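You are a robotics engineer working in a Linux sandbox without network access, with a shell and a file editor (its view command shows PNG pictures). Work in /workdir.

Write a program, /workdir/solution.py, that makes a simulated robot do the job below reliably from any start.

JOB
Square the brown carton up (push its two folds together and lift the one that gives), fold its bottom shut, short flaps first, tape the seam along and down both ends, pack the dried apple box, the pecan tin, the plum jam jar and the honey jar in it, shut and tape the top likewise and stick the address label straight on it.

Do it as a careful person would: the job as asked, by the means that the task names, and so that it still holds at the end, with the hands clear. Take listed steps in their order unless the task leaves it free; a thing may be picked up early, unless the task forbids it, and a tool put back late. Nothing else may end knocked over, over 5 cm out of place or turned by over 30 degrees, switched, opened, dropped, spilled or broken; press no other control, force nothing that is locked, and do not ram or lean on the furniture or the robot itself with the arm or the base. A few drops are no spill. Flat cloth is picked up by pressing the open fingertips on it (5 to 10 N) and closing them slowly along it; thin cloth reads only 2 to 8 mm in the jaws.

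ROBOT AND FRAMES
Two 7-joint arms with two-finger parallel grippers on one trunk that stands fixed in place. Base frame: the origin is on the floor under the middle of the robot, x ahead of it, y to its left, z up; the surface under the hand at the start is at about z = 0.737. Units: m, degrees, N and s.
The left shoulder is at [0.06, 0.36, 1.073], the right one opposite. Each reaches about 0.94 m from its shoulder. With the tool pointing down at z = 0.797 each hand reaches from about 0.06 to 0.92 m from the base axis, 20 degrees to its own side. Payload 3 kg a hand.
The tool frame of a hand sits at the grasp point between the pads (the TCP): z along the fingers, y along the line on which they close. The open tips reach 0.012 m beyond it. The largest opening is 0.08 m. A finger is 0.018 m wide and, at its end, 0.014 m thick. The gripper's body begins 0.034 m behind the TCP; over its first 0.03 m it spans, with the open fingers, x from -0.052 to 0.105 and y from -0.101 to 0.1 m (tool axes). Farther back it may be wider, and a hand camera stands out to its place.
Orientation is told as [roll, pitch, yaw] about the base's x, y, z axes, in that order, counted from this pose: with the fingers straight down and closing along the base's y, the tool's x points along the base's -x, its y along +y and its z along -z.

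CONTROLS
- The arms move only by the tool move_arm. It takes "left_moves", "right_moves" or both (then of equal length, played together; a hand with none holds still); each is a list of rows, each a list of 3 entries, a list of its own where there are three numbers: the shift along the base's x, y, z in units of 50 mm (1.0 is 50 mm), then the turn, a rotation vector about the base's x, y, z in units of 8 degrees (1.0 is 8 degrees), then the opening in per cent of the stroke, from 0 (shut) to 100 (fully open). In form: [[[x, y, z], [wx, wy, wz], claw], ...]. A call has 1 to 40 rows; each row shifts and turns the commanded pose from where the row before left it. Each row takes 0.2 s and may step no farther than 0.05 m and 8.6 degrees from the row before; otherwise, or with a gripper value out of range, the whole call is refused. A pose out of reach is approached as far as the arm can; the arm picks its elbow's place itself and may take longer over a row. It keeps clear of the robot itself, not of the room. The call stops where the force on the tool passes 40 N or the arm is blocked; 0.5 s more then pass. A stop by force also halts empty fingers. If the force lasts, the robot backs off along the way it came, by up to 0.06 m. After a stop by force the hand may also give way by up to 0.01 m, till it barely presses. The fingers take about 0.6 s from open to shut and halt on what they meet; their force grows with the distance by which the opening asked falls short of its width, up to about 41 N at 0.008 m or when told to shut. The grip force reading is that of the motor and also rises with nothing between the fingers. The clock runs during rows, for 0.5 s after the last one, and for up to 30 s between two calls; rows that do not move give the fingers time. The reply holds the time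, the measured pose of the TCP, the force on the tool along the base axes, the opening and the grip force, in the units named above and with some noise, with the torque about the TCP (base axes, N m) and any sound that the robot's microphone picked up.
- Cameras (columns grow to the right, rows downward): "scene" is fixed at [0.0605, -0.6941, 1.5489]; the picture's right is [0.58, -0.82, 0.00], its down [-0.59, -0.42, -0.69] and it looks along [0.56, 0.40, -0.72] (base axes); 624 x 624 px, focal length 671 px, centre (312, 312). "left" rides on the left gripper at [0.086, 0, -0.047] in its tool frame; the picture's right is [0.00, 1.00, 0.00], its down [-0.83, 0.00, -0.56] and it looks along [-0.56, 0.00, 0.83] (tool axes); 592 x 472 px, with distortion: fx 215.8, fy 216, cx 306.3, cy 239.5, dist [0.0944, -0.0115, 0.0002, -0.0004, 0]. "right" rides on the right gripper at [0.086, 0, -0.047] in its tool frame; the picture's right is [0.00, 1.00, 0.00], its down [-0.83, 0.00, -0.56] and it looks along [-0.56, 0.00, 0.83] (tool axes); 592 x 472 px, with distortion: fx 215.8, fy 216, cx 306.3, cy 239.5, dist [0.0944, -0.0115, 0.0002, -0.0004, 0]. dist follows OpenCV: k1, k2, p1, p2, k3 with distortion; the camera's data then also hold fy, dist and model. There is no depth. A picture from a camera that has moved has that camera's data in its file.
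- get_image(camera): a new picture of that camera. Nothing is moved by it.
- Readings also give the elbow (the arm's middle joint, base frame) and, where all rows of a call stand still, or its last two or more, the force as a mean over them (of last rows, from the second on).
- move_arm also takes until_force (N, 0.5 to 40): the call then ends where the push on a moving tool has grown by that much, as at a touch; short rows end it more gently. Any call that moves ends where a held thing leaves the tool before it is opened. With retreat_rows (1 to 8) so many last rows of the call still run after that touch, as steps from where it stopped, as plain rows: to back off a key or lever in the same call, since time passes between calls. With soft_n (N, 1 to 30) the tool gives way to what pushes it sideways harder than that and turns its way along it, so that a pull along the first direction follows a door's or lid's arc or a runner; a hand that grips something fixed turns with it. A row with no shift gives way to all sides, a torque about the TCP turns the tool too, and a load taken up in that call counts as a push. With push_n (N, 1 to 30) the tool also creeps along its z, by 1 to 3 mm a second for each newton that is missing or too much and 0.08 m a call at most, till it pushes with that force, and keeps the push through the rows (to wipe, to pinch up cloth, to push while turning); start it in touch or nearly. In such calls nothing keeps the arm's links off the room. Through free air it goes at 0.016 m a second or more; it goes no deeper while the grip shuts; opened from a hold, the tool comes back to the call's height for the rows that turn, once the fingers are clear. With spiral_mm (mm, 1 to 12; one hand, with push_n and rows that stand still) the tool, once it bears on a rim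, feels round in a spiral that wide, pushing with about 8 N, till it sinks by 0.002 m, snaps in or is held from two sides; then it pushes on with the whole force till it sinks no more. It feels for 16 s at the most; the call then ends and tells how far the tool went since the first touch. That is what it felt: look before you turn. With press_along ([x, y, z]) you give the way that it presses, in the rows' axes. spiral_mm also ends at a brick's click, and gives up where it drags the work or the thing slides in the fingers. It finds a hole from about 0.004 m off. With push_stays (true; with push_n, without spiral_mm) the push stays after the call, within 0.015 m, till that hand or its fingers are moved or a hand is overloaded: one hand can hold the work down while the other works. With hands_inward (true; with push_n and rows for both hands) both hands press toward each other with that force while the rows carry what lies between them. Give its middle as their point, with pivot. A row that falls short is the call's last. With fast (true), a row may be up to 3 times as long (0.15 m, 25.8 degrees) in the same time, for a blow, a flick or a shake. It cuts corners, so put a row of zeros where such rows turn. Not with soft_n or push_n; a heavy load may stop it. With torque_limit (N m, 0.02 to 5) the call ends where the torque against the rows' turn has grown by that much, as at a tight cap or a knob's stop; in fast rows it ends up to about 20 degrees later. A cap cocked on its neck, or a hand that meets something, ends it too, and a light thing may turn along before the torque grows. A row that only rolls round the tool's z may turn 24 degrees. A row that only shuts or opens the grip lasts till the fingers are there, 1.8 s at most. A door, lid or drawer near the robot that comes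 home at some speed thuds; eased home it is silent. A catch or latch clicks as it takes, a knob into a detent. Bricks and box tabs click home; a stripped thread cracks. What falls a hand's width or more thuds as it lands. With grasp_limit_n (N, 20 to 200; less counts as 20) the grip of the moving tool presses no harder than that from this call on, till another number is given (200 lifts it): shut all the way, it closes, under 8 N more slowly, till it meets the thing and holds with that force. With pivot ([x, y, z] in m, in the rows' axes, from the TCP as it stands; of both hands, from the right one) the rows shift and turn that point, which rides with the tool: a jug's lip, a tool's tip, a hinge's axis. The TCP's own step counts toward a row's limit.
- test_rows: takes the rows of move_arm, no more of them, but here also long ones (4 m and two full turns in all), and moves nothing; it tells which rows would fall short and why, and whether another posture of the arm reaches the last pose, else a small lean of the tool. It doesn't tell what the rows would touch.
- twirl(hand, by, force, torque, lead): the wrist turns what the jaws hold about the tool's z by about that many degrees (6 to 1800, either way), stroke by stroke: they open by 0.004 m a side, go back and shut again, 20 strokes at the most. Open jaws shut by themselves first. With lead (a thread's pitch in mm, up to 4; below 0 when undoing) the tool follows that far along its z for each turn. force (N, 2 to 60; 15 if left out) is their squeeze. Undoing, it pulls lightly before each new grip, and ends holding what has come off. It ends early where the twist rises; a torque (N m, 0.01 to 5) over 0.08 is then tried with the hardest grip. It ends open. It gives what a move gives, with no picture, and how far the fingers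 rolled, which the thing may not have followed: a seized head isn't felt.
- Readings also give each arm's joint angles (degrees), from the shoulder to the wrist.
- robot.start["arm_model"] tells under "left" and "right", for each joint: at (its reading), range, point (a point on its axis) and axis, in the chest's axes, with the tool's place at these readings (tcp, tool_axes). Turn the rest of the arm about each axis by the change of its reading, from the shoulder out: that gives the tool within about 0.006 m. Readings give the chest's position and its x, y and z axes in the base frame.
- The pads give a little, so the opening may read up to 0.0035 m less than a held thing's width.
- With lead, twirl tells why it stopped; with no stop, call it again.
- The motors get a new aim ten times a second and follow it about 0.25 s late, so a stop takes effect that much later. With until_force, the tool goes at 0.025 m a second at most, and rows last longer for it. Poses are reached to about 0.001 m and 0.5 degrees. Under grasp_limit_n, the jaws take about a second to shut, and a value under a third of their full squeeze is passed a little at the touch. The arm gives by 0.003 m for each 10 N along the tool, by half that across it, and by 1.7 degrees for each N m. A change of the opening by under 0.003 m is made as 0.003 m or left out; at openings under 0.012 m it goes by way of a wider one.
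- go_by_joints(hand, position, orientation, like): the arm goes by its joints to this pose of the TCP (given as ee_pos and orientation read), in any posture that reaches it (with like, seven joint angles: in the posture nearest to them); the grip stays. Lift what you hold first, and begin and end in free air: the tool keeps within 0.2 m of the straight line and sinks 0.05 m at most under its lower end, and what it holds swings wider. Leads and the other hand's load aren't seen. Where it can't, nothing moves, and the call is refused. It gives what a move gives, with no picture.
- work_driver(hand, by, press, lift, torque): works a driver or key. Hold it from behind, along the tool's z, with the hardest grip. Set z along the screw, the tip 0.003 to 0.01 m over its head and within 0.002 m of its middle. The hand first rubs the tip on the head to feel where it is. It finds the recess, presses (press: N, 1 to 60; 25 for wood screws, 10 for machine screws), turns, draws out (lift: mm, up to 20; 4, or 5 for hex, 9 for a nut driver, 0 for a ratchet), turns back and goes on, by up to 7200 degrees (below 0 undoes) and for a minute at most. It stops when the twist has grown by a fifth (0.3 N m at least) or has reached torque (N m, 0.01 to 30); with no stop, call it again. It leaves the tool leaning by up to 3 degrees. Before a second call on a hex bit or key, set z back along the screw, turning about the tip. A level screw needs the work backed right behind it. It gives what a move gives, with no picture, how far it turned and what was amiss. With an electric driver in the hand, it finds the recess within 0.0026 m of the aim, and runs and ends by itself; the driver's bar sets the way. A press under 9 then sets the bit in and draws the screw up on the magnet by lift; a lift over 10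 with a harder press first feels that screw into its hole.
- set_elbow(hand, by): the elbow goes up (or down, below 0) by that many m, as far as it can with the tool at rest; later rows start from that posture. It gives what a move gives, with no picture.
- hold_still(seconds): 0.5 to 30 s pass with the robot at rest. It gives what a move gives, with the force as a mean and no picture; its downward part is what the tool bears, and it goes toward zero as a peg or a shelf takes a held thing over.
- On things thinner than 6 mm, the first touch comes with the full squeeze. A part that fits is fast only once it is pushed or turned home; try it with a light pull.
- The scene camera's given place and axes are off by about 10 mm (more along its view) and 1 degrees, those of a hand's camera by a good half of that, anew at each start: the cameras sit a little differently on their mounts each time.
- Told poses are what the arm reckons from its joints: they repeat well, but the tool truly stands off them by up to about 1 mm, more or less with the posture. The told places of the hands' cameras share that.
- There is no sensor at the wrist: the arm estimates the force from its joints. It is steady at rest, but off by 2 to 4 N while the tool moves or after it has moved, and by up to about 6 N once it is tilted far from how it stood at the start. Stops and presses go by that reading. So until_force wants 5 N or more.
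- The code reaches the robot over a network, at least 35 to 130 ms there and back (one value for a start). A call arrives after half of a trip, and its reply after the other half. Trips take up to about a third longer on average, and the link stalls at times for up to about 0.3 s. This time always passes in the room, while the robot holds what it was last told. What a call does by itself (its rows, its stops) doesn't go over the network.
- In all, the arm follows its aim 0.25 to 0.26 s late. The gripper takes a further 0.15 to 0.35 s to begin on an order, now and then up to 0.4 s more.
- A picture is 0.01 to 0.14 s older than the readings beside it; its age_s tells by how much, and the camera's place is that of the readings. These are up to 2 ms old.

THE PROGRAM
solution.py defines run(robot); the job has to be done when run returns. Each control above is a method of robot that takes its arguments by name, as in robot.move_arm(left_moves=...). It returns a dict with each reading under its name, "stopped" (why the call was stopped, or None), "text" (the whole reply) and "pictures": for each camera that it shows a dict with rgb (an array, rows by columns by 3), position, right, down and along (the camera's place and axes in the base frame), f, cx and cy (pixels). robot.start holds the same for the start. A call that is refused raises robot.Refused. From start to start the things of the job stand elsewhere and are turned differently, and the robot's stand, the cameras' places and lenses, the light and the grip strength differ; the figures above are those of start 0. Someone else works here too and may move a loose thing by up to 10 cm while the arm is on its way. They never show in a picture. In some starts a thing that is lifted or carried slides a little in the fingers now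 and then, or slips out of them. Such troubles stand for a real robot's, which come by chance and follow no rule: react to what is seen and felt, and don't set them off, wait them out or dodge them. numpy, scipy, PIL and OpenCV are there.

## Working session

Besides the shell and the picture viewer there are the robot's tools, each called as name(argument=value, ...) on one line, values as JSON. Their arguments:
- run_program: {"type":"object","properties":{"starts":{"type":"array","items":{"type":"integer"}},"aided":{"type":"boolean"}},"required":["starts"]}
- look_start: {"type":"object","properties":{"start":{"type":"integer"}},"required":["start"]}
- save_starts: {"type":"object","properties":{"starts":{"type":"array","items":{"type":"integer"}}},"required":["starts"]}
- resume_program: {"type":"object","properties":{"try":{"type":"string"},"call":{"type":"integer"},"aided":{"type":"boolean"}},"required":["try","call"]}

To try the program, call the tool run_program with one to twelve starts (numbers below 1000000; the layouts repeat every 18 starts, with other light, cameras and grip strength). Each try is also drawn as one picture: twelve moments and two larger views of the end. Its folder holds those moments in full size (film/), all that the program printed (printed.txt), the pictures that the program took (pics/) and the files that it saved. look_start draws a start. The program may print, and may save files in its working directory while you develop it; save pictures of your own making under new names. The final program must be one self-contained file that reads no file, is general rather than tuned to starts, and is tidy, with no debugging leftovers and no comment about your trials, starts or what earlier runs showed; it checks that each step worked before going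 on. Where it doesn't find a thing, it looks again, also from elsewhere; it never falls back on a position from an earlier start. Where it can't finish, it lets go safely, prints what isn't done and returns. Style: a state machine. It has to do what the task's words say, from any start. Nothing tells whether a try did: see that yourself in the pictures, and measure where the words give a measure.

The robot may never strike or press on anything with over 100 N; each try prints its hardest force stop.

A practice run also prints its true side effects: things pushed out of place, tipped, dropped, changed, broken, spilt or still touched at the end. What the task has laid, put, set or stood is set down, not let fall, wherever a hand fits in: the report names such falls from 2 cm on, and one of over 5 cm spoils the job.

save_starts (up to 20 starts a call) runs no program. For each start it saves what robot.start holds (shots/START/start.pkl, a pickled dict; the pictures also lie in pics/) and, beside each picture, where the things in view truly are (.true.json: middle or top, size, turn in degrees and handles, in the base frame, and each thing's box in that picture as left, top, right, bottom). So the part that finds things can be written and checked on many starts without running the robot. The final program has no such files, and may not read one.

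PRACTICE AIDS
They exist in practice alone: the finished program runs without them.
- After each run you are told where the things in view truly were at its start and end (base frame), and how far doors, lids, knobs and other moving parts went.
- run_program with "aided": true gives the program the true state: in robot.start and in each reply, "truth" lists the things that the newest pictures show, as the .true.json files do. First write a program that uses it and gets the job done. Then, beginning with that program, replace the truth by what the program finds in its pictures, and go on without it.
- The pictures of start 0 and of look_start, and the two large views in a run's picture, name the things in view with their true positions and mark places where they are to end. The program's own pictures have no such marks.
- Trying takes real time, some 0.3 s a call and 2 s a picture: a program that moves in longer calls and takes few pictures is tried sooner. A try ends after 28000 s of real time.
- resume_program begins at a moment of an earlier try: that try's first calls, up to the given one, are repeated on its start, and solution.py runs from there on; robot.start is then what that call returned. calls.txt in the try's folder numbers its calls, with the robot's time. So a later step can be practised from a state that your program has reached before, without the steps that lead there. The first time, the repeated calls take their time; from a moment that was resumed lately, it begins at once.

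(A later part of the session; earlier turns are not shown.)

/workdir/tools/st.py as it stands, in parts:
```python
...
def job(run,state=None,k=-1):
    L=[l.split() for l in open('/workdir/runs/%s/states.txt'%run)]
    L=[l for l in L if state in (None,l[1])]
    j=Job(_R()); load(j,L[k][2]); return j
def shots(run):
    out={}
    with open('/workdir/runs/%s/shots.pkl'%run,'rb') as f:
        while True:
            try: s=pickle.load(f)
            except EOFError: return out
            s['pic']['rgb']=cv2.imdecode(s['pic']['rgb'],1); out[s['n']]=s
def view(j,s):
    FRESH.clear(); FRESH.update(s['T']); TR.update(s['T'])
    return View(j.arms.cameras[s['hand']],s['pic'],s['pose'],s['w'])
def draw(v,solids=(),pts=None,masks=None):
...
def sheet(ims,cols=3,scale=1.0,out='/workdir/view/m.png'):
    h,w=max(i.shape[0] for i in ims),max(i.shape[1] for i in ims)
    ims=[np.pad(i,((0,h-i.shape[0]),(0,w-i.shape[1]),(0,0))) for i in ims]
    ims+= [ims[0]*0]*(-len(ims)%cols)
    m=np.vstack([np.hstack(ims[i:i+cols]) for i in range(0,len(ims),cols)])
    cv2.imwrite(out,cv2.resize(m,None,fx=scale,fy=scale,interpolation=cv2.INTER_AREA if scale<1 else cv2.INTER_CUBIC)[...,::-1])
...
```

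```bash
cd /workdir && grep -n "def table_outline" -A32 src/*.py | cut -d- -f3- ; grep -n "class Room" -A60 src/f_plan.py | cut -d- -f2-; cat tools/st.py; ls runs/072_start1022 | head -30; cat runs/072_start1022/states.txt
```

```text
src/d_things.py:131:def table_outline(views, table, inside):
    """The corners of the table top that holds the point inside."""
    xs, ys = span(0.75, 0.6, 0.01), span(-0.15, 1.0, 0.01)
    cells = grid(xs, ys, [table])
    votes = np.zeros(len(cells))
    for view in views:
        say = 2.0 * view.mask("table") - view.mask("not table white card")
        votes += view.lookup(say, view.project(cells))
    top = (votes > 0) | (np.linalg.norm(cells[:, :2] - inside[:2], axis=1) < 0.12)
    top = cv2.morphologyEx(top.reshape(len(xs), -1).astype(np.uint8), cv2.MORPH_OPEN, np.ones((3, 3)))
    _, parts = cv2.connectedComponents(cv2.dilate(top, np.ones((7, 7))))
    main = (top > 0) & (parts == np.bincount(parts[top > 0]).argmax())
    points = cells[main.ravel()]
    fits = [(np.percentile((points @ rot(Z, yaw))[:, :2], (0.5, 99.5), axis=0), yaw) for yaw in range(-45, 45)]
    (low, high), yaw = min(fits, key=lambda f: np.prod(f[0][1] - f[0][0]))
    return placed([block(*(high - low), 1.0, *(high + low) / 2, -0.5)], (0, 0, yaw), table)[0]

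178:class Room:
    """The table and what stands on it."""

    def __init__(self, table, top):
        self.table, self.top, self.things = table, top, {}

    def places(self, step, border=0.0):
        """Places (x, y, 0) all over the part of the table that the arms may get to."""
        places = grid(span(0.62, 0.38, step), span(-0.2, 0.75, step), [0])
        return places[distance(places + Z * self.table, self.top) < -border]

    def clearance(self, points, names):
        """The least distance of a set of points (or of each of many) from the named things."""
        gaps = [distance(points, part).min(-1) for name in names for part in self.things[name].blocks]
        return np.min(gaps + [np.ones(points.shape[:-2])], axis=0)

    def others(self, *names):
        return [name for name in self.things if name not in names]

    def margins(self, sweep, spots):
        """For each spot: the room and reach to spare for the sweep, and how many goods are in its way."""
        origins, turns = spots * (1, 1, 0) + Z * self.table, np.array([rot(Z, yaw) for yaw in spots[:, 2]])
        spare = -distance(origins[:, None] + sweep.feet @ turns.swapaxes(1, 2), self.top).max(1)
        for hand, poses in sweep.poses.items():
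            for place, axes in poses:
                spare = np.minimum(spare, ease(hand, origins + turns @ place, turns @ axes))
        for gap, poses in sweep.gaps:
            spare = np.minimum(spare, gap(*((origins + turns @ place, turns @ axes) for place, axes in poses)))
        in_way = np.zeros(len(spots))
        for batch in np.array_split(np.flatnonzero(spare > min(0, spare.max()) - 0.02), 20):
            points = origins[batch, None] + sweep.points @ turns[batch].swapaxes(1, 2)
            spare[batch] = np.minimum(spare[batch], self.clearance(points, (GUN, LABEL, LEAFLET)))
            in_way[batch] = sum(self.clearance(points, [name]) < 0.01 for name in GOODS if name in self.things)
        return spare, in_way

"""offline access to a dev run: job(run,state,k), shots(run), view(job,shot), plan(job, extra point sets)"""
import glob,pickle,os,sys
_src=''.join(open(f).read() for f in sorted(glob.glob('/workdir/src/[a-z]_*.py')))
open('/tmp/all.py','w').write(_src)
exec(compile(_src,'/tmp/all.py','exec'))
def log(*a): print(*a)
class _R:
    start=pickle.load(open('/workdir/shots/0/start.pkl','rb')); Refused=KeyError
def job(run,state=None,k=-1):
    L=[l.split() for l in open('/workdir/runs/%s/states.txt'%run)]
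    L=[l for l in L if state in (None,l[1])]
    j=Job(_R()); load(j,L[k][2]); return j
def shots(run):
    out={}
    with open('/workdir/runs/%s/shots.pkl'%run,'rb') as f:
        while True:
            try: s=pickle.load(f)
            except EOFError: return out
            s['pic']['rgb']=cv2.imdecode(s['pic']['rgb'],1); out[s['n']]=s
def view(j,s):
    FRESH.clear(); FRESH.update(s['T']); TR.update(s['T'])
    return View(j.arms.cameras[s['hand']],s['pic'],s['pose'],s['w'])
def draw(v,solids=(),pts=None,masks=None):
    im=np.ascontiguousarray(np.clip(v.rgb,0,255).astype(np.uint8))
    if masks: im[v.mask(masks)]=(255,0,255)
    for so in solids:
        for part in so:
            P=np.round(v.project(part)*16).astype(np.int32)
            for r in P: cv2.polylines(im,[r],True,(0,255,0),1,cv2.LINE_AA,4)
            if part.shape[1]==4:
                for a,b in zip(*P): cv2.line(im,tuple(map(int,a)),tuple(map(int,b)),(0,255,0),1,cv2.LINE_AA,4)
    if pts is not None:
        for p in v.project(pts): cv2.circle(im,(int(p[0]),int(p[1])),1,(255,0,0),-1)
    return im
def sheet(ims,cols=3,scale=1.0,out='/workdir/view/m.png'):
    h,w=max(i.shape[0] for i in ims),max(i.shape[1] for i in ims)
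    ims=[np.pad(i,((0,h-i.shape[0]),(0,w-i.shape[1]),(0,0))) for i in ims]
    ims+= [ims[0]*0]*(-len(ims)%cols)
    m=np.vstack([np.hstack(ims[i:i+cols]) for i in range(0,len(ims),cols)])
    cv2.imwrite(out,cv2.resize(m,None,fx=scale,fy=scale,interpolation=cv2.INTER_AREA if scale<1 else cv2.INTER_CUBIC)[...,::-1])
def plan(j,*sets):
    im=np.full((450,700,3),255,np.uint8)
    px=lambda p:np.stack([250-p[...,1]*500,(1.15-p[...,0])*500],-1).astype(np.int32)
    cv2.polylines(im,[px(j.room.top[0])],True,(0,0,0))
    for s,c in zip(sets,((255,0,0),(0,160,0),(0,0,255))):
        for p,q in zip(px(s),s):
            if q[2]-j.room.table<.08: cv2.circle(im,tuple(map(int,p)),1,c,-1)
    for n,f in j.room.things.items():
        for b in f.blocks: cv2.polylines(im,[cv2.convexHull(px(b.reshape(-1,3)))],True,(0,0,0))
        cv2.putText(im,n[:5],tuple(map(int,px(f.origin))),0,.4,(0,0,0))
    return im
def dump(job): return ''
def calibrated(run):
    global log
    keep,log=log,lambda *a:0
    j=job(run,'survey'); S=shots(run); V=[view(j,s) for s in list(S.values())[:8]]
    T=list(S.values())[3]['T']; c=(vec(*T['brown carton']['centre'])+T['brown carton back wall']['centre'])/2
    j.room.table=TR['pecan tin']['foot_top_z'][0]; j.map_room(V,[c[0],c[1],T['brown carton']['yaw']],.0001); log=keep; return j
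calls.txt
film
film.png
log.txt
pics
printed.txt
shots.pkl
solution.py
states.txt
0 survey eJydUk9rFDEcne3O7La4ikLpUQRF9uJSQcFDpdoeCh2Yg3cJmUx2MzSTjPnTMkKhl1IXcuvPr9Hv1JMfQ5NM1wruRQMZXl5+ee/9JrlIv78fJnGcw9SNWkxOaAWfwY0DrMUCli7VrTRQuLH+YrHy24XbWliBWo4J9YtMM4oV5BsuK6moNOSJG53WujYaoqq26pR2kA/cmOMOSWtiSS8XYKYNFlVAT+aSV6iUxsgGaSZVLE2NVSKAx39uc+njefKBwS29I2P1nNdtL+sjdpEK3QQwIYySE3TXpyceRUUj23u3h7+plcNmdPBMVOW4pDwat4pqjVZr61KCm77nlNO5iShrpBUG3I6wTdvNEJGKzhrLTY2V8uncBClKpNBGWWLgGlwWK/0ViKovufbil3A4KOEKPsE0H+SjS2AvXFaZrqXhyMb8HSy/9btDN9iDoiiOf/oRP3lioFwe7ib/OMAfc+kC1wLYc/YyhGDTVYShX7zyxm/ujdnrdbaTJLnYX80ouWVwySliNryeTYJV1WPrMlUvWPxv7NnflqHr3f/sg71d38LemoDsQ8E+FjbcJ8dnMc3TvGIHeeUpJf0rO9r/cbP99fbopjj3d2JnvwD6Bx0f
26 lay_out eJydlw9QFFUcxw+8Aymwoxz8l3n+J0lo/EfWxWPUEfUElTCdJjz27hb2cLld93ZVIg0VPRhXrVz746jhnxFBJ82ZphyKB4pojJpmlqmllmKajajNOJZF++fe4rzb47KbAfY+u/t5+/29tz92y80b6hNN6meJlCzGsIR7PumR8iUxVtn0+oqkKtHsZxleyhFj/QsEgpN354hxRYLPydKEm5TEJJ9QwpamOt0MR6aWCDTvJTiOKJXEeCdHuhmfn+cENy+tl0SLeqTs9nm0Q9ZLDtNKaWKUSwpIuVKyI8rRbaVEPSZaPHwpSyqnRBe+IFVVanu7iVF2KScnZ1qH/FF/OUy85Kqa2HvC7vHpH9z7BcR0WC8Pe6ENDpj0bVbHgoWZkrxbtPgpkuAkR7RocZE+j18eU4xZ6PV7eb+khvYL3EKyVHJEibE0UepkBF7ZjtHSKkdb/Dzh8yhbiYUM7XG6GJ5nSpx+iuF4hZp5gfMpG9aHd9OMXD0ZPs4TLBmE6tGFtJfVtHIFS1WkFFvZiHdTpHu+MzgNMuihGnmG7RwtQUdohO7qCDJRrTThIml1YJYj/X4n+i6IZjdRomU202Qhr25ZShjBx0tUHBWvzAXVA81EjPwlqWri8ztO5u9JulWbse/G71/cXzEXfhD1ft2WOBHuscc+875wGQ4RR7TNmnEKDmbWVvyddx2qNTcXEV6fgVSZ3qfkSR3TOalUL6MpjU/ZuQyYTOUgOn0RUJVxPOGiSSclkAbeaO1irfI6zryTWg/lv42uMYe0M7u7Cc4T+cRLO947Kg9pqrb0+U5NIYgWzltEqXWixoSv0GBT1LS0tDQ4/Mjkk78eWArH3prRuP+TAnDtcP0C8VAlLOyXuvvUm81g/4XY4o+/vaq6qZeMizNBjr5leYUa/cw7S9UA1OQur9uaYT6oBK4sfblJOz67y+PbE8palJz21Q3ntJzKyqCJRWrOUQ4PlacuFo6R1ysVK98IboKWb6D1smFi97K6xdVnllwD0irZbDCOw+zoFlDHarw05oS1suAY6Lg/Z+B75C14s/bnZa/eOw7mHahp2jS6HdyqvR77yoZ2ne/K+S3BKt4G0e0dvvxJhwHiGxlhfOK7p0HZnN+TN889pnPcnzHbfvJGw90QP+K4H3Hcj7hSG7VByOuHZ8ItZzlp74D0edQ550XQeufKpJSV5+H9kdaelgN5jYohXy5ql2UaldiS1fBSK5xQcPXkoPO1oHvd7W+yXSzoPe7B2pw7W0EEDnsGOeYJx4HW7ik77g/DocYX23E/4uqS6zLhTyNte+73DU14dJfHZmdCEyLeXtPiSK9qAg9qNY484TieBPfjHHlMwQ/uR/yRE+q1x64ghAdHgrY6w4QhHK897sc58mh8uR33Ix45IVoV0SmBpB9O1OhzNVpbFTofcGre2E/nVOAcDg1yzKNX5K1t6/ZtNG/TPSbbi2ua2OaM7JsjZs7K7PS/8dHfe+tmLAYYh6uCHPNAU7nmiZyQHZe3avI/2/WR7AlrLn78Bwv6J7ZPbfz8K52vHJC4t6JHhc6r+6b9OCSmCbwV5MiD+Kig5/tt12rete7QPbYZWz+8snkQSL+Zl/vKl53+yXbX9qlfLtI58rwY5MiDeGO25nnkhHCKcUK42jghfNs4IcwzTgirZxomhLnGCeHrxgmhK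fe/JkSrDt3xaDX21FYdjMD1VYp5wnHQf+f3z1yoFEP8YTgcHOS4H/HICS9qd3BIwmbtjg9JiDjqaX2CHHnCcTwJ7sc58vQKctzf6/8m1GuPXUEIRz0txThhCMdrj/txjjzPGifUeeSEaFXgPRP9h8V7LMb1nol59IqUaT1Q9yz7puHJDQERTNd6ps4LvzvbEkOU4xzSQY55YCDoiZyQ1joExHvm01pHgXiPRRzvmciD99jTWofQPW22BaInQwTjtI6ic1PlsOz0unKdI89fAY0jD+KXg55HTqj3TCyh3mOxhHrPxBLqPRZLCG8aJ4QxxglhfKVhQnjnoYTkKvldnCaJQpo0egNET7cd7cuLKpOvgax+F47OnnIWTrEnrW5tG64+3TpMskN9/7QVCfIjslUFCYTHo7x72rR3z/DqyyvGTv3U1wbGFq/jHszeAV1MbnXN3YGd6ic8nJf02AiWpUmbi1nchetM/3u+zcKPYH7ZAe/Z0Z+Buf98MXjQwZmZuiuOJd2Ez8aHfTNVLKez6qf1K/kZXGr8c2/rjWFwE2/+o705v9MSz9JCia2YUH64LkRHMr9+Li3zIug9PrB2+uomOOK11KFHfE2w83IoxkeWRrAkFs0tXnT8PGCq0970F+6GJVJZckFFs24RApKQ+i/AA7OF
63 lay_out eJydmH1QFGUcxw+8AzQocMxSS09RM52wUZS0i4fRBl8uQRDDpvDYu1tYbLld93aV0wo0FBhXTV1fYtJQKQJNzRknTeWBNLPGHNF8KS21ErN0QG1qnDTat2dxntvjsvvDWT+3+3n2+9vf/uChzLp2SE+L+nlTGiZGsYTnddIr5UlitHJY5CuUqkSrn2V4SeztE4rZQJLLw3BkUrFA80UExxEBSYx1caSH8fl5TvDw0hpJtKlnyg6fVztljeS0LJEmRrilCilbGuaMcHZbIlExos3LB1hSuSSy4DmpqlL7tpsY4ZAyMjKmdsgf9R+nhZfcVRMfr2Vf6HF26yWQvbf/kt+zzkHtzq1pkvy1GO2fKxCcfPdUNNVDWY+KvX+1XvL1N2In0PFzLoKnA/eGf/fzGfjxzZq23NTcJvX67oWCz8XShIfswjBh27iUDX/9DKI64i8Pfa4VDnjx20kdc+dpd2DzUyTBSc5I0eYmfV6/nFqMmlfkL+L9klpev8DNIwOSM0KMpomAixF45eQo7caVs21+nvB5laOEAob2utwMzzPFLj/FcLxCrbzA+ZSD+Pu/phn5OcnwIZ5gSR2qZxfQRaymlXMFVKQ8VuUg1kORntdd+gOXwcOqkWfYztXiDIRWiFFXkIlqpQk3SasLsxzp97vQ/wXR6iGKtcxWmizg1SNbMSP4eJPaRmm1fbb2RN723m31qbt+u3Hgztuz4IaI9Q2buotwuyO6/3rhMhwsDm/NymyBicyK8ns516Bac2shUeQL8cAS5LZK7mwr6lGzpood8eEiYLGUgciU+UBrBJ5w06SLEswaIVK72Xi579JuJe1XWrDJnXxIuzLGQ3De8Bdeql13VF7SUmPrc0ZNIYg2rqiQUutEpYWuUKIlYurIkSPhU1+mn/h131twTFtm0+5P8sHVL/bPFQ9VwoJ+Sdta3jgMdl+InrPj2yuqm5pkXpwMOfqmxeVq9NOr3lIDUNld3nd8qvVzJXBl4IVm7fxXujy/PW7hESWnY1nj91pOpTNoYr6aM9XppfKdXhlxjNyvlE1+ETwELb9Aa2TDxJiFDSU1p9+8CqSlstlkHafV2a1CXavpUvLx+Mr8Y6DjTu7AdWQbvF7/06KX//oGzN5X1/ze6HbQVn8tesbadoN/lPF7XLx4E0S2d/jyXvwCIF7NCOMSVp8CC3NvDNs465jBcX/qTMeJ3xpvB/kRx/2I437EldqoA0LuH54J1c7K/Fk/JOvOBddFsOCz7InPl57XJlhjjjrB8uSidlmmUQlHJjU+/zWckH/lxKDz9SCm4ebJaW4WPD727oqMW5tBGA576RzzhOJAG8+UA/eH4Po4L3HgfsTVlusy4Y/P2Lff6Ruc8OhHXruDCU6IeHvdEWdKVTO4W69x5AnF8SS4H+fIY9E/uB/xB05o1B67gyCurwTtDaYJgzhee9yPc+TR+GIH7kc8fELUFZEjKnp/d7zOeFajta4w+ICW2WP25JbjHA7ROeYxKlK6ZeWuausWw2Oxj1/ezB5OnXZ9+PSstE7/gvfv7WzILAEYh0t1jnmgpUzzhE/Ijs1Zmv7PVmMlR9zyizv+YMGTCe1TmvZ+ZfAlAxJ2lj9cbvCaviN/GBzVDEp1jjyIj9I9Z7dcrVsdX2t47Jmb3/1l4yCQcj0ne8bBTn+6w711ysH5Bkee8TpHHsSbpmmeB04IJ5snhMvME8J3zBPCHPOEsGa6a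UKYbZ4QvmaeEFqy/2tC1HXojUfd2EvrOhiGG12KeUJx8OSHZ/tfqBSD/CE4TNQ57kc8fMKL2hsclPCw9sYHJUQczbQ+OkeeUBxPgvtxjjyP6Rz3P/Z/Exq1x+4giKOZNsI8YRDHa4/7cY48T5snNHj4hKgr8JmJfsLiMxbjxszEPEZFFmoz0PAsOtnYc22FCF7SZqbBC86cOxJFlOEc0jrHPLBC94RPSGsTAuIz8wltokB8xiKOz0zkwWfsKW1CGJ5W+1zRmyqCsdpEMbilcui0lIYygyPP3xUaRx7EL+ueB05ozEwsoTFjsYTGzMQSGjMWSwivmyeEUeYJYWylaUJ4676E5FJJ3vKSRAFNmu0A0W+3He2LCyuHXQWT+l04OnPyOTjZ0XvZ161Pqb/dOi2yQ91/2uWNukQlqiCO8HqVvadd23uGVl9+e8yUPb5WMGbOSu7uzFroZrJr6m4P7FQ/4uWKSK+dYFmatLuZki5c/R7pUza59AcQd+h0oW3Kp6D53sDqRQempxmu7izpIXx2PuTOVLFcalm3YtWCn0DJsZ5c93OjYHL1N+l9S/Pus1CMjwzY58g7otCWYynVf2/aex7Mr89PnndlG9z9aswHLTtOQcMSy9JCsSwpDiPqcXar8tcVoP5pZW8juPXnztGJf1qNAgkVkpD0L2qW3TM=
88 lay_out eJydmH1QFGUcxw+8AzQwMKPU1Cs0TSd0FETt5GHUEewSFVFrCo+9u4XFltvlble9TEVDgXG1F9dKJ42UQtDRcqZJM3kgjcxR86WQwkJNwdeRrLEsjfbtWZzn9rjs/nDWz+1+nv3+9rc/eCg2rx/cy6R8lohDhQiWcL1MusUcUYiUDws8+WK5YPaxDCcK8R6+kPUnOlyMl0ws5GmugPB6Cb8oRDu8pIvx+Dgv7+LEdaJgUc6UHB63eso60W5aKU4Kc4qlYpY41B5m77ZSpKIEi5vzs6R8SXjeWLG8TP22mxBmEzMzM5/tkD7KP3YTJzrLJz1ayU7ocXrrWZC1Z8DKqzOboHrn5jRR+lqI9BXxhFe6eyqS6iGvR0Xfu1pv6fq8wYPmmKkW8Ke1vPmvC42wfMrYvnXj59Yp13fP5z0OliZcZBeGidvHpbz7xy8goiP23JNjW+HAyd+ldxQtUO/A4qNIwivawwWLk/S4fVJqIWJBga+A84lKeX28dwHpF+1hQiRN+B0Mz4lS2gj1xuWzLT6O8Ljlo7g8hnY7nAzHMYUOH8V4OZmaOd7rkQ9i7/2aZqTnJMEHOIIlNaicnUcXsKpWyuVXkPxY5YNoF0W6XnZoD1wCPRUjx7Cdq8XoCK0QpawgEcVKE06SVhZmvaTP50D/5wWziyhUM5tpMo9TjiyFDO/hDGobodZ2ZOXxnB3xN6pTP75y/Yvbrz0P3w17p2ZzdwHusEUOeIc/BwcJw1pnTj8BE5i1JXezL0Ol5uZ8osAT5IHFSW2V1NlW1MNGTRU9/KPlwGQqBuEpC4HaCBzhpEkHxRs1Qrh6s7FS36XdTNwnt2CdM+mAemWUi/C6Q194tvLtQ9KSpgpLn0YlBS9YvAX5lFInKi14hRJMYc+OGDECDvl6yvFLe5fC5BvT63Z/kgvavtpXJBwog3n9ErefePUg2H0mcv7O7y4qbirduDiZUvTNK0qU6N+/uVQJQGV1ed+xqeYv5cBl/gn16vkvdHl+e8ziBjmnbXXtj2pOuTNoYqGSM9XupnLtbgl5GalfKYv0IrgIWnqB1kmGSVGLaxZVfL+kDYirJLPBOnazvVupslbd2aRjsWW5R0DH7bmPv03egNeqzy+f88dRMG9vVf17o9vBjerLkbPWt+t8W+bVmFjhVxDe3uHJmfwVQHwjw4+Le+sUWDz3+tBNzx/ROe5PnW07fqX2twA/4rgfcdyPuFwbZUBI/cMxwdpZnj+Xvr2bED6vBVQ/fOBVR3GzOsE+z1YmWI5U1C7LNCquIb32mcNwYu7F4080V4Ooml9PTnOy4NExd9Zm3vwAhOCwt8YxTzAO1PFM2XB/EK6N80U23I+40nJdJvz5aeuO230DEx7a5rbamMCEiLdXNdhTyuvBnWqVI08wjifB/ThHHpP2wf2I33dCvfbYHQRwbSVorTFMGMDx2uN+nCOPylfYcD/ioROirggfXhr/w7Eq/VmNVrtC5wNPzEv+dG4JzuFgjWMevSLLtrz+8UbzFt1jso5fU88eTJ12bdiMmWmd/lfev7urZvoigHG4SuOYB5qKVU/ohOyY7FVT/tmqr2SLWdOy83cW9I9rn1q35xudrxwYt6ukZ4nOK/qO+GlQRD1YpnHkQXyU5jm9pa3qrdhK3WOd/sGGC5ueACnXsrNm7e/0T7E5t07dv1DnyDNe48iDeN001XPfCWGGcUK42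jghfMM4Icw2TggrZhgmhFnGCeFLxgmhKeu/JkRdh9541I291a6DIbjepZgnGAf9Pzo94EyZEOAPwmGCxnE/4qETtqhvcEDCg+obH5AQcTTT+mgceYJxPAnuxznyPKJx3P/I/02o1x67gwCOZtpw44QBHK897sc58jxlnFDnoROirsBnJvoJi89YjOszE/PoFVmszkDds/xkba/1pQJ4Tp2ZOs9rbGqIIIpxDmmNYx5YqnlCJ6TVCQHxmfmYOlEgPmMRx2cm8uAz9pQ6IXRPq7VIcKcKYIw6UXRuKntyWkpNsc6R5+9SlSMP4uc0z30n1GcmllCfsVhCfWZiCfUZiyWE14wTwgjjhDC6zDAhvHlPQnKVKG15SSKPJo12gOi32472FfllQ9tAer8zh2ZnNMEMW/zqw61DlN9u7SbJoew/rdJGXaQSFBBDuN3y3tOq7j2Dq8+9ljz1U08rSJ7/uvfO7EroZLIqqn57vFP9oNtbQLqtBMvSpNXJLOrCdTWeeujk0p9Az/L9TQ0pn4EN+abGzXtnpOmu7izpIjxWLujOVLYcbek1OcN/HvzVcLivozkVjuxFfnj1s5x7LBTjIf3W+dKOKLjlSMrGvzfvaQYLq3OTFlzcDne/GPXhiZ2noG6JZmm+UJIUhhD1OL1V/usKUP60sqcW3Ly1a3TCLbNeIL5U5BP/Ba4k3Ho=
116 lay_out eJydmH1QFGUcxw+8AzQocAztRT2llHSCRkGsTh5GTbRLVMKXpvDYu1tYbLld9nZRshdU9HBce9G10tJQKQQdNZuKpuKBUlKzEjGxtNRU7MVG0kbHUaN9exbnuT0uuz+c9XO7n2e/v/3tDx4qrGvu72tRPy9IyWIUS3ieJb1SviRGK4fFviJpuWj1swwviYk+oYQtT3F5GI5MKRFovpjgOKJcEmNdHOlhfH6eEzy8tFoSbeqZssPn1U5ZLTktS6UJEW4pIOVKyc4IZ6+lEhUj2rx8OUsql0QWjpWWV2nf9hIjHFJOTs7jXfJH/cdp4SX38gkDathxfdo3nwS5DYOW/jHjKNTu3JolyV+L0f5SgeDku6eiqT7KelTszav1k68/unZlW6/ck2Bs2jXrY51H4EfepMSnbpvVpF7fu0jwuVia8JA9GMZvfTjjzSunQVRX/KlhYzvg4ImHs7tKy7Q7sPkpkuAkZ6Roc5M+r19OLUaVFfuLeb+kltcvcGVkueSMEKNpotzFCLzktMpYvXHlbJufJ3xe5SihkKG9LjfD80yJy08xHK9QKy9wPuUg/uavaUZ+TjK8jSdYUofq2YV0Matp5VzlKlIeq3IQ66FIz7Mu/YHL4HbVyDNs92pxBkIrxKgryES10oSbpNWFWY70+13o/4Jo9RAlWmYrTRby6pGthBF8vElto7TaPlRzMH9b4oW6zJ2///nZ1SVz4JsRb9Rv6C3CbY7oQW8Ip+B94oiOGdNaYRLzcuWNvN+gWnNrEVHsC/HAEuS2SutuK+pOs6aKHfneImCxVIDIjPlAawSecNOkixLMGiFSu9l4ue+yLqZ8qrRgkzvtS+3KGA/BecNfeLLm9b3ykpZq211H1BSCaOOKiyi1TlRW6AolWSIeT01NhcO/mnTw109ehOkXpjXter8AnNvzaan4ZRUsvCdla+vzu8Gu49Hzth8+q7qpbPPi5MjRNyyuVKN//9qLagAqt8f7js+0fqEEriof16yd/1SP53fGLWxRcjpWNP6o5VQ6gybmqzkznV6qwOmVEcfI/UrZ5BfBQ9DyC7RaNkyIWVi/oPr7F84BaZlsNlnHaXX2CqhrNZ1M+za+quAA6Lo6e8jr5AV4vu6XRbOufAPmflLb/PboTnCh7rfoJ9d0GnxLzh9x8eJfILKzy5c/cQ9AfB0jPJywqg0snP1n8vo5BwyO+zNnOg7+3ngpyI847kcc9yOu1EYdEHL/8EyodlbmT/raD7h17hOAzh5U2rrimDbBvs5TJ1i+XNQeyzQqoSW78dH9cHzB2YNDj9WBmPq/Dk11s2DAmOsv51zcCMJw2E/nmCcUB9p4phy4PwTXx/kCB+5HXG25HhP+/KB929W7gxPu3eK1O5jghIh31rY4M5Y3g+t1GkeeUBxPgvtxjjwW/YP7Eb/lhEbtsTsI4vpK0F5vmjCI47XH/ThHHo0vduB+xMMnRF0ROTKQ+MO3tcazGq11hcEHt85N/3B2Jc7h/TrHPEZFXtr0ys511k2Gx2J/ZGUzuztz6vkR02dkdfufe+fGjvppCwDG4TKdYx5oqdA84ROyY/KWTfpns7GSI27lie1/s2BgQueUpoZ9Bl86OGFH5e2VBq++O/Wn+6KawUs6Rx7ER+me9k3nalfF1xge+7SNa8+sHwoyzuflPvl5t3+Sw715yufzDY48j+gc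eRBvmqp5bjkhnGyeEK4wTwhfNU8I88wTwurppglhrnlC+Ix5QmjJ/a8JUdehNx51Yz+t62AYbnQp5gnFwcD32gcdrxKD/CE4TNI57kc8fMIT2hsclHC39sYHJUQczbS7dI48oTieBPfjHHn66xz39/+/CY3aY3cQxNFMG2meMIjjtcf9OEeeB8wTGjx8QtQV+MxEP2HxGYtxY2ZiHqMiC7UZaHgWHWrsuyYggie0mWnwwiNHW6KICpxDWueYBwZ0T/iEtDYhID4z79UmCsRnLOL4zEQefMa2aRPC8HTYS0VvpgjGaBPF4JaqYVMz6isMjjzXAhpHHsRP6Z5bTmjMTCyhMWOxhMbMxBIaMxZLCM+bJ4RR5glhbJVpQnjxpoTkMkne8pJEIU2a7QDRb7ddnYuLqpLPgex7ju+dOfkonOxIXLG/Y7j6263TIjvU/add3qhLVJIK4givV9l72rW9Z2j1qSXpUz70dYD0ea9w12fWQDeTW117aUi3+g4vV0x67QTL0qTdzSzowdVeUbaPC/wEqseNyzs98GPQ9lbfEWdapmcZrt4s6SF8dj7kzlSxzNk1d3tg8S8gJbk59fp3s2BrQxMVqM2/yUIxPrLcPk/eEYW2HMhYd21DwzEwv64grezsVrjr6Zh3W7e3QcMSy9JCiSwpCSPq075Z+esKUP+00tAILl7eMTrpstUokBCQhJR/AQmH3C8=
141 lay_out eJydmH1QFGUcxw+4A1QoaMzX1FNMTSdofEPt5GHS8e0CFTF1io69u4VFl9v1ble90EQDD8dVS9eXnDJSCkFHyxknHZUHyrccM98lX/KlxHwb0ZrMUaN9exZ7bo/L7g9n/dzu59nvb3/7g4di86qXXzApn3liHyGaJVwzSLeYIwox8mGBJ19cLJh9LMOJQjsPX8j6kx0uxksmF/I0V0B4vYRfFOIcXtLFeHycl3dx4kpRsChnSg6PWz1lpWg3lYojIpxiQMwS+9gj7FGlIhUrWNycnyXlSyLzhoiLy9Rvo4QIm5iZmTmuSfoo/9hNnOhcPKJDBTu89dmNl0HWzq6ltybWQ/XOzemi9LUQ45vJE17p7qkYqrW8HhX39Gptpetrh5g7BsZdAtOGmx/+tfscvNct/saPe7Jrletb5fMeB0sTLrIFwxubh6auffALiG5KuNJrSAPsNvLU6KaZs9Q7sPgokvCK9kjB4iQ9bp+UWoieVeAr4HyiUl4f751F+kV7hBBDE34Hw3Oi3SJh5cblsy0+jvC45aPEPIZ2O5wMxzGFDh/FeDmZmjne65EPEp7+mmak5yTBNhzBkhpUzs6jC1hVK+XyK0h+rPJBnIsiXTMc2gOXwHOKkWPY5tXidYRWiFVWkIhipQknSSsLs17S53Og//OC2UUUqpnNNJnHKUeWQob3cAa1jVZr+1rFsZwt7e5WpX11886ehx9MhWsj1lSvbyXALbaYrmv4K7Cn0Ldh4vjjMIlZVvIk+wZUam7OJwo8IR5YotRWA5vbinrRqKni+n25AJhMxSAydTZQG4EjnDTpoHijRohUbzZB6rv0+8m75RasdQ78Tr0y1kV43eEvvFyx+pC0pKnc0vGMkoIXLN6CfEqpE5UeukJJpohxKSkpsPfBUcd+2/U+HHR3fO32r3PB9f27ZwrflcG8zsmbj8/dB7ZfiJm+9dQ1xU2NNi5OphR9/cISJfrpj95XAlBZLd53Qpr5WzlwmX94nXr+tBbPb4wvOiDntC2pOafmlDuDJmYrOdPsbirX7paQl5H6lZJfBBdBSy/QSskwIraoek756XnXgbhIMhusYzfbowLKWrWXBx5NKMs9ApoeTum+mrwLb1ddXfDWgx/Au7sq6z4Z0AjuVt2ImbSqUeebMm/FJwj3QGRjkydn5H6A+DqGH5q44iQomnKnz6dTj+gc96dNth27WfN7kB9x3I847kdcro0yIKT+4ZhQ7SzPnyVTHlCbnJdAWn19pw7zz/9rguVIRW2xTP0TD4yuef0wfCP32rEe56tAbPW9ExlOFnQY/HhZ5v3PQRgO22oc84TiQB3PlA33h+DaOJ9jw/2IKy3XYsKfX7VuedgpOOGhTW6rjQlOiHhj5QF76uI68LhK5cgTiuNJcD/OkcekfXA/4s+cUK89dgdBXFsJWqsNEwZxvPa4H+fIo/KFNtyPePiEqCsi+wXa/XS0Un9WA9Su0Hm34+8O2jGlBOfwZY1jHr0i8zcs/2qdeYPuMVmHLa1j96Vl3O47YWJ6s/+9z55sqx4/B2AcLtI45oGmYtUTPiE7OHvRqL836ivZ4pde2voHC7okNo6t3fm9zku7JW4rea5E5+WdUi72jK4D8zWOPIj31zxnN1yvXJFQoXus4z//+NdPe4DU29lZk/Y2+0fZnBvH7p2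tc+QZpnHkQbw2Q/U8c0I4xjghXGKcEH5onBBmGyeE5RMME8Is44TwHeOE0JT1XxOirkNvPOrGtmrXwTBc71LME4qDLl+e7XqhTAjyh+AwSeO4H/HwCS+pb3BQwn3qGx+UEHE00zpqHHlCcTwJ7sc58rTXOO5v/38T6rXH7iCIo5nWzzhhEMdrj/txjjyvGCfUefiEqCvwmYl+wuIzFuP6zMQ8ekWK1BmoexacqHlhVUAAb6ozU+d5Z+oPRBPFOIe0xjEPDGie8AlpdUJAfGa+pE4UiM9YxPGZiTz4jD2pTgjd02CdKbjTBDBYnSg6N5X1ykitLtY58jwKqBx5EL+ieZ45oT4zsYT6jMUS6jMTS6jPWCwhvG2cEEYbJ4RxZYYJ4f2nEpKLRGnLSxJ5NGm0A0S/3TY1Lswv63MdjO584dDkMfVwjK3dksMNvZXfbu0myaHsP63SRl2kkhQQT7jd8t7Tqu49Q6uvfDBo7A5PAxg0fbn38eQK6GSyyit/796sft7tLSDdVoJladLqZOa04LIP25Leo+Qi2DDsVnzpmG8AXRoxtM3BCem6qxVLugiPlQu5M5Uty3cUrYuaexXEzH3L+cXq7tDfKz41JZDzlIViPKTfOl3aEYW2HEld92j9zvNgdlXuwFnXNsPtb8d+cXzrSahb4liaL5QkhWFErc9ulP+6ApQ/reysAff/3DYg6U+zXiA+IPLJ/wAzvtjv
167 lay_out eJydmH1wDGccxy9xl4QmmhhVLy1HvJtGx1vQkyeDCj0SIkqnjcve3SYb3dyuu11cFUEkZyxaVqkpTUkbCUNrpq1W5UlUVTtqvNN6iZeK9xFhdAya7tuz0ef2ctX7w6zP7X6e/f72t7/kSaF5TY82JuUzT+wtRLGE613SLWaLQrR8mO/JE5cKZh/LcKLQzsMXsP4kh4vxkkkFPM3lE14v4ReFWIeXdDEeH+flXZy4WhQsypmSw+NWT1kt2k1LxFERTrFEzBR72yPsLZaIVIxgcXN+lpQvicwdKi4NqN+2ECJsYnp6+huN0kf5x27iROfSUe3L2BGtTm2+ADJ3dV5yc9JpqN65OVWUvhaifTN5wivdPRVNtZLXo2KfXq2tdH2bTZct19JqQe03aeTJPX/A2JFD0859n1WtXN8yj/c4WJpwkc0YRm4dlrzur8sgqjH+Ys+hdbDL6ONpjTNnqXdg8VEk4RXtkYLFSXrcPim1EDUr35fP+USlvD7eO4v0i/YIIZom/A6G50R7lISVG5fPtvg4wuOWjxJyGdrtcDIcxxQ4fBTj5WRq5nivRz6If/prmpGekwSf4wiW1KBydi6dz6paKZdfQfJjlQ9iXRTpetehPXAJtFaMHMM2rRanI7RCjLKCRBQrTThJWlmY9ZI+nwP9nxfMLqJAzWymyVxOObIUMLyHM6htlFrbV8sOZ29rd6ci5csbt394uHgaXBextnJjSwFus0V3XstfhN2FvnWTMo7ARGZF0ZOs61CpuTmPyPeEeGAJUlsNamor6gWjport98VCYDIVgsjk2UBtBI5w0qSD4o0aIVK92Xip71IbknbLLVjtHPSjemWMi/C6w194oeyjA9KSplJLh5NKCl6wePPzKKVOVGroCiWaIt7o378/7PXzmMPXvpsPB9/JqN75VQ64+tPumcKPAZjbKWnrkff3gZ1no2dsP35FcVNpxsVJl6JvXFSkRD/x4XwlAJXZ7H3Hp5j3yoED/hE16vlvNXt+fdzc/XJO27KqP9SccmfQxGwlZ4rdTeXY3RLyMlK/UhbpRXARtPQCrZYMo2LmVs4pPTHvKhCLJbPBOnazvUWJslb1hUGH4gM5B0Hjw6ldPyLvwFsVlxa++ddvYPp35TWfDKwHdyquR09eU6/zLek34+KFuyCyvtGTPfongPh6hh+WsOoYmDv1du8N0w7qHPenTLEdvlF1L8iPOO5HHPcjLtdGGRBS/3BMqHaW58+ax5HnE3NqwfiSjBENhWf+NcGypaI2W6YBCfvTql77FY7MuXK425kKEFN59+gEJwvaD3m8Ir3hMxCGw7YaxzyhOFDHM2XD/SG4Ns7n2HA/4krLNZvw/CvWbQ87Bic8sMVttTHBCRGvL99vT15aAx5XqBx5QnE8Ce7HOfKYtA/uR/yZE+q1x+4giGsrQWulYcIgjtce9+MceVS+yIb7EQ+fEHVFZL+Sdr8fKtef1UC1K3Te5cj0wV9PLcI57KFxzKNXZMGmlV+uN2/SPSbr8OU17L6UCbf6TpyU2uR/79MnOyoz5gCMw2KNYx5oKlQ94ROyQ7KKx/y9WV/JFre8dvt9FrycUD+uetcvOl/SJWFHUesinZd27H+ue1QNWKBx5EF8gOY5telq+ar4Mt1jzfjs4z83dAPJt7IyJ+9p8o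+xOTeP2zNb58gzXOPIg3j1BNXzzAnhWOOEcJlxQviBcUKYZZwQlk40TAgzjRPCd4wTQlPmf02Iug698agb26pdB8NwvUsxTygOXv7iVOezASHIH4LDRI3jfsTDJ6xV3+CghPvUNz4oIeJopnXQOPKE4ngS3I9z5HlR47j/xf+bUK89dgdBHM20fsYJgzhee9yPc+TpY5xQ5+EToq7AZyb6CYvPWIzrMxPz6BWZq85A3bPwaFWbNSUCGK/OTJ3nnjy9P4ooxDmkNY55YInmCZ+QVicExGfmS+pEgfiMRRyfmciDz9hj6oTQPXXWmYI7RQBD1Imic1Og54TkykKdI8+jEpUjD+IXNc8zJ9RnJpZQn7FYQn1mYgn1GYslhLeME8Io44QwNmCYEDY8lZAsFqUtL0nk0qTRDhD9dttYvygv0PsqSOt09sCUsafhWFu7Zb/W9VJ+u7WbJIey/7RKG3WRSlRAHOF2y3tPq7r3DK2+uHjwuK89dWDwjJXex1PKoJPJLC2/17VJ/bzbm0+6rQTL0qTVycxpxpW4O7PX1nnnwOuBfslb0r4Fa8fsjPhq78RU3dWSJV2Ex8qF3JnKllGOSq7KfwnUPlrpmHK+D7w/Y35xyvzspywU4yH91hnSjii05WDy+kcbd50BsytyBs26shXufDvm8yPbj0HdEsvSfIEkKQgjanVqs/zXFaD8aWVXFWh4sGNg4gOzXiC+ROST/gGET9wA
```

```bash
cd /workdir && cat > /tmp/t.py <<'E'
exec(open('/workdir/tools/st.py').read())
ims=[]
for r in ('072_start1022','072_start1058'):
    j=job(r,'lay_out',0); S=shots(r); print(r,j.room.top[0].round(3).tolist())
    for n in list(S)[:2]+[list(S)[7]]:
        v=view(j,S[n]); top=j.room.top.copy(); top[...,2]=j.room.table
        ims.append(draw(v,[[top]]))
sheet(ims,3,0.8)
E
python3 /tmp/t.py
```

```text
072_start1022 [[0.222, -0.981, 0.234], [1.013, -1.036, 0.234], [1.097, 0.166, 0.234], [0.306, 0.221, 0.234]]
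072_start1058 [[0.242, -0.985, 0.233], [1.007, -1.039, 0.233], [1.091, 0.162, 0.233], [0.326, 0.215, 0.233]]
```

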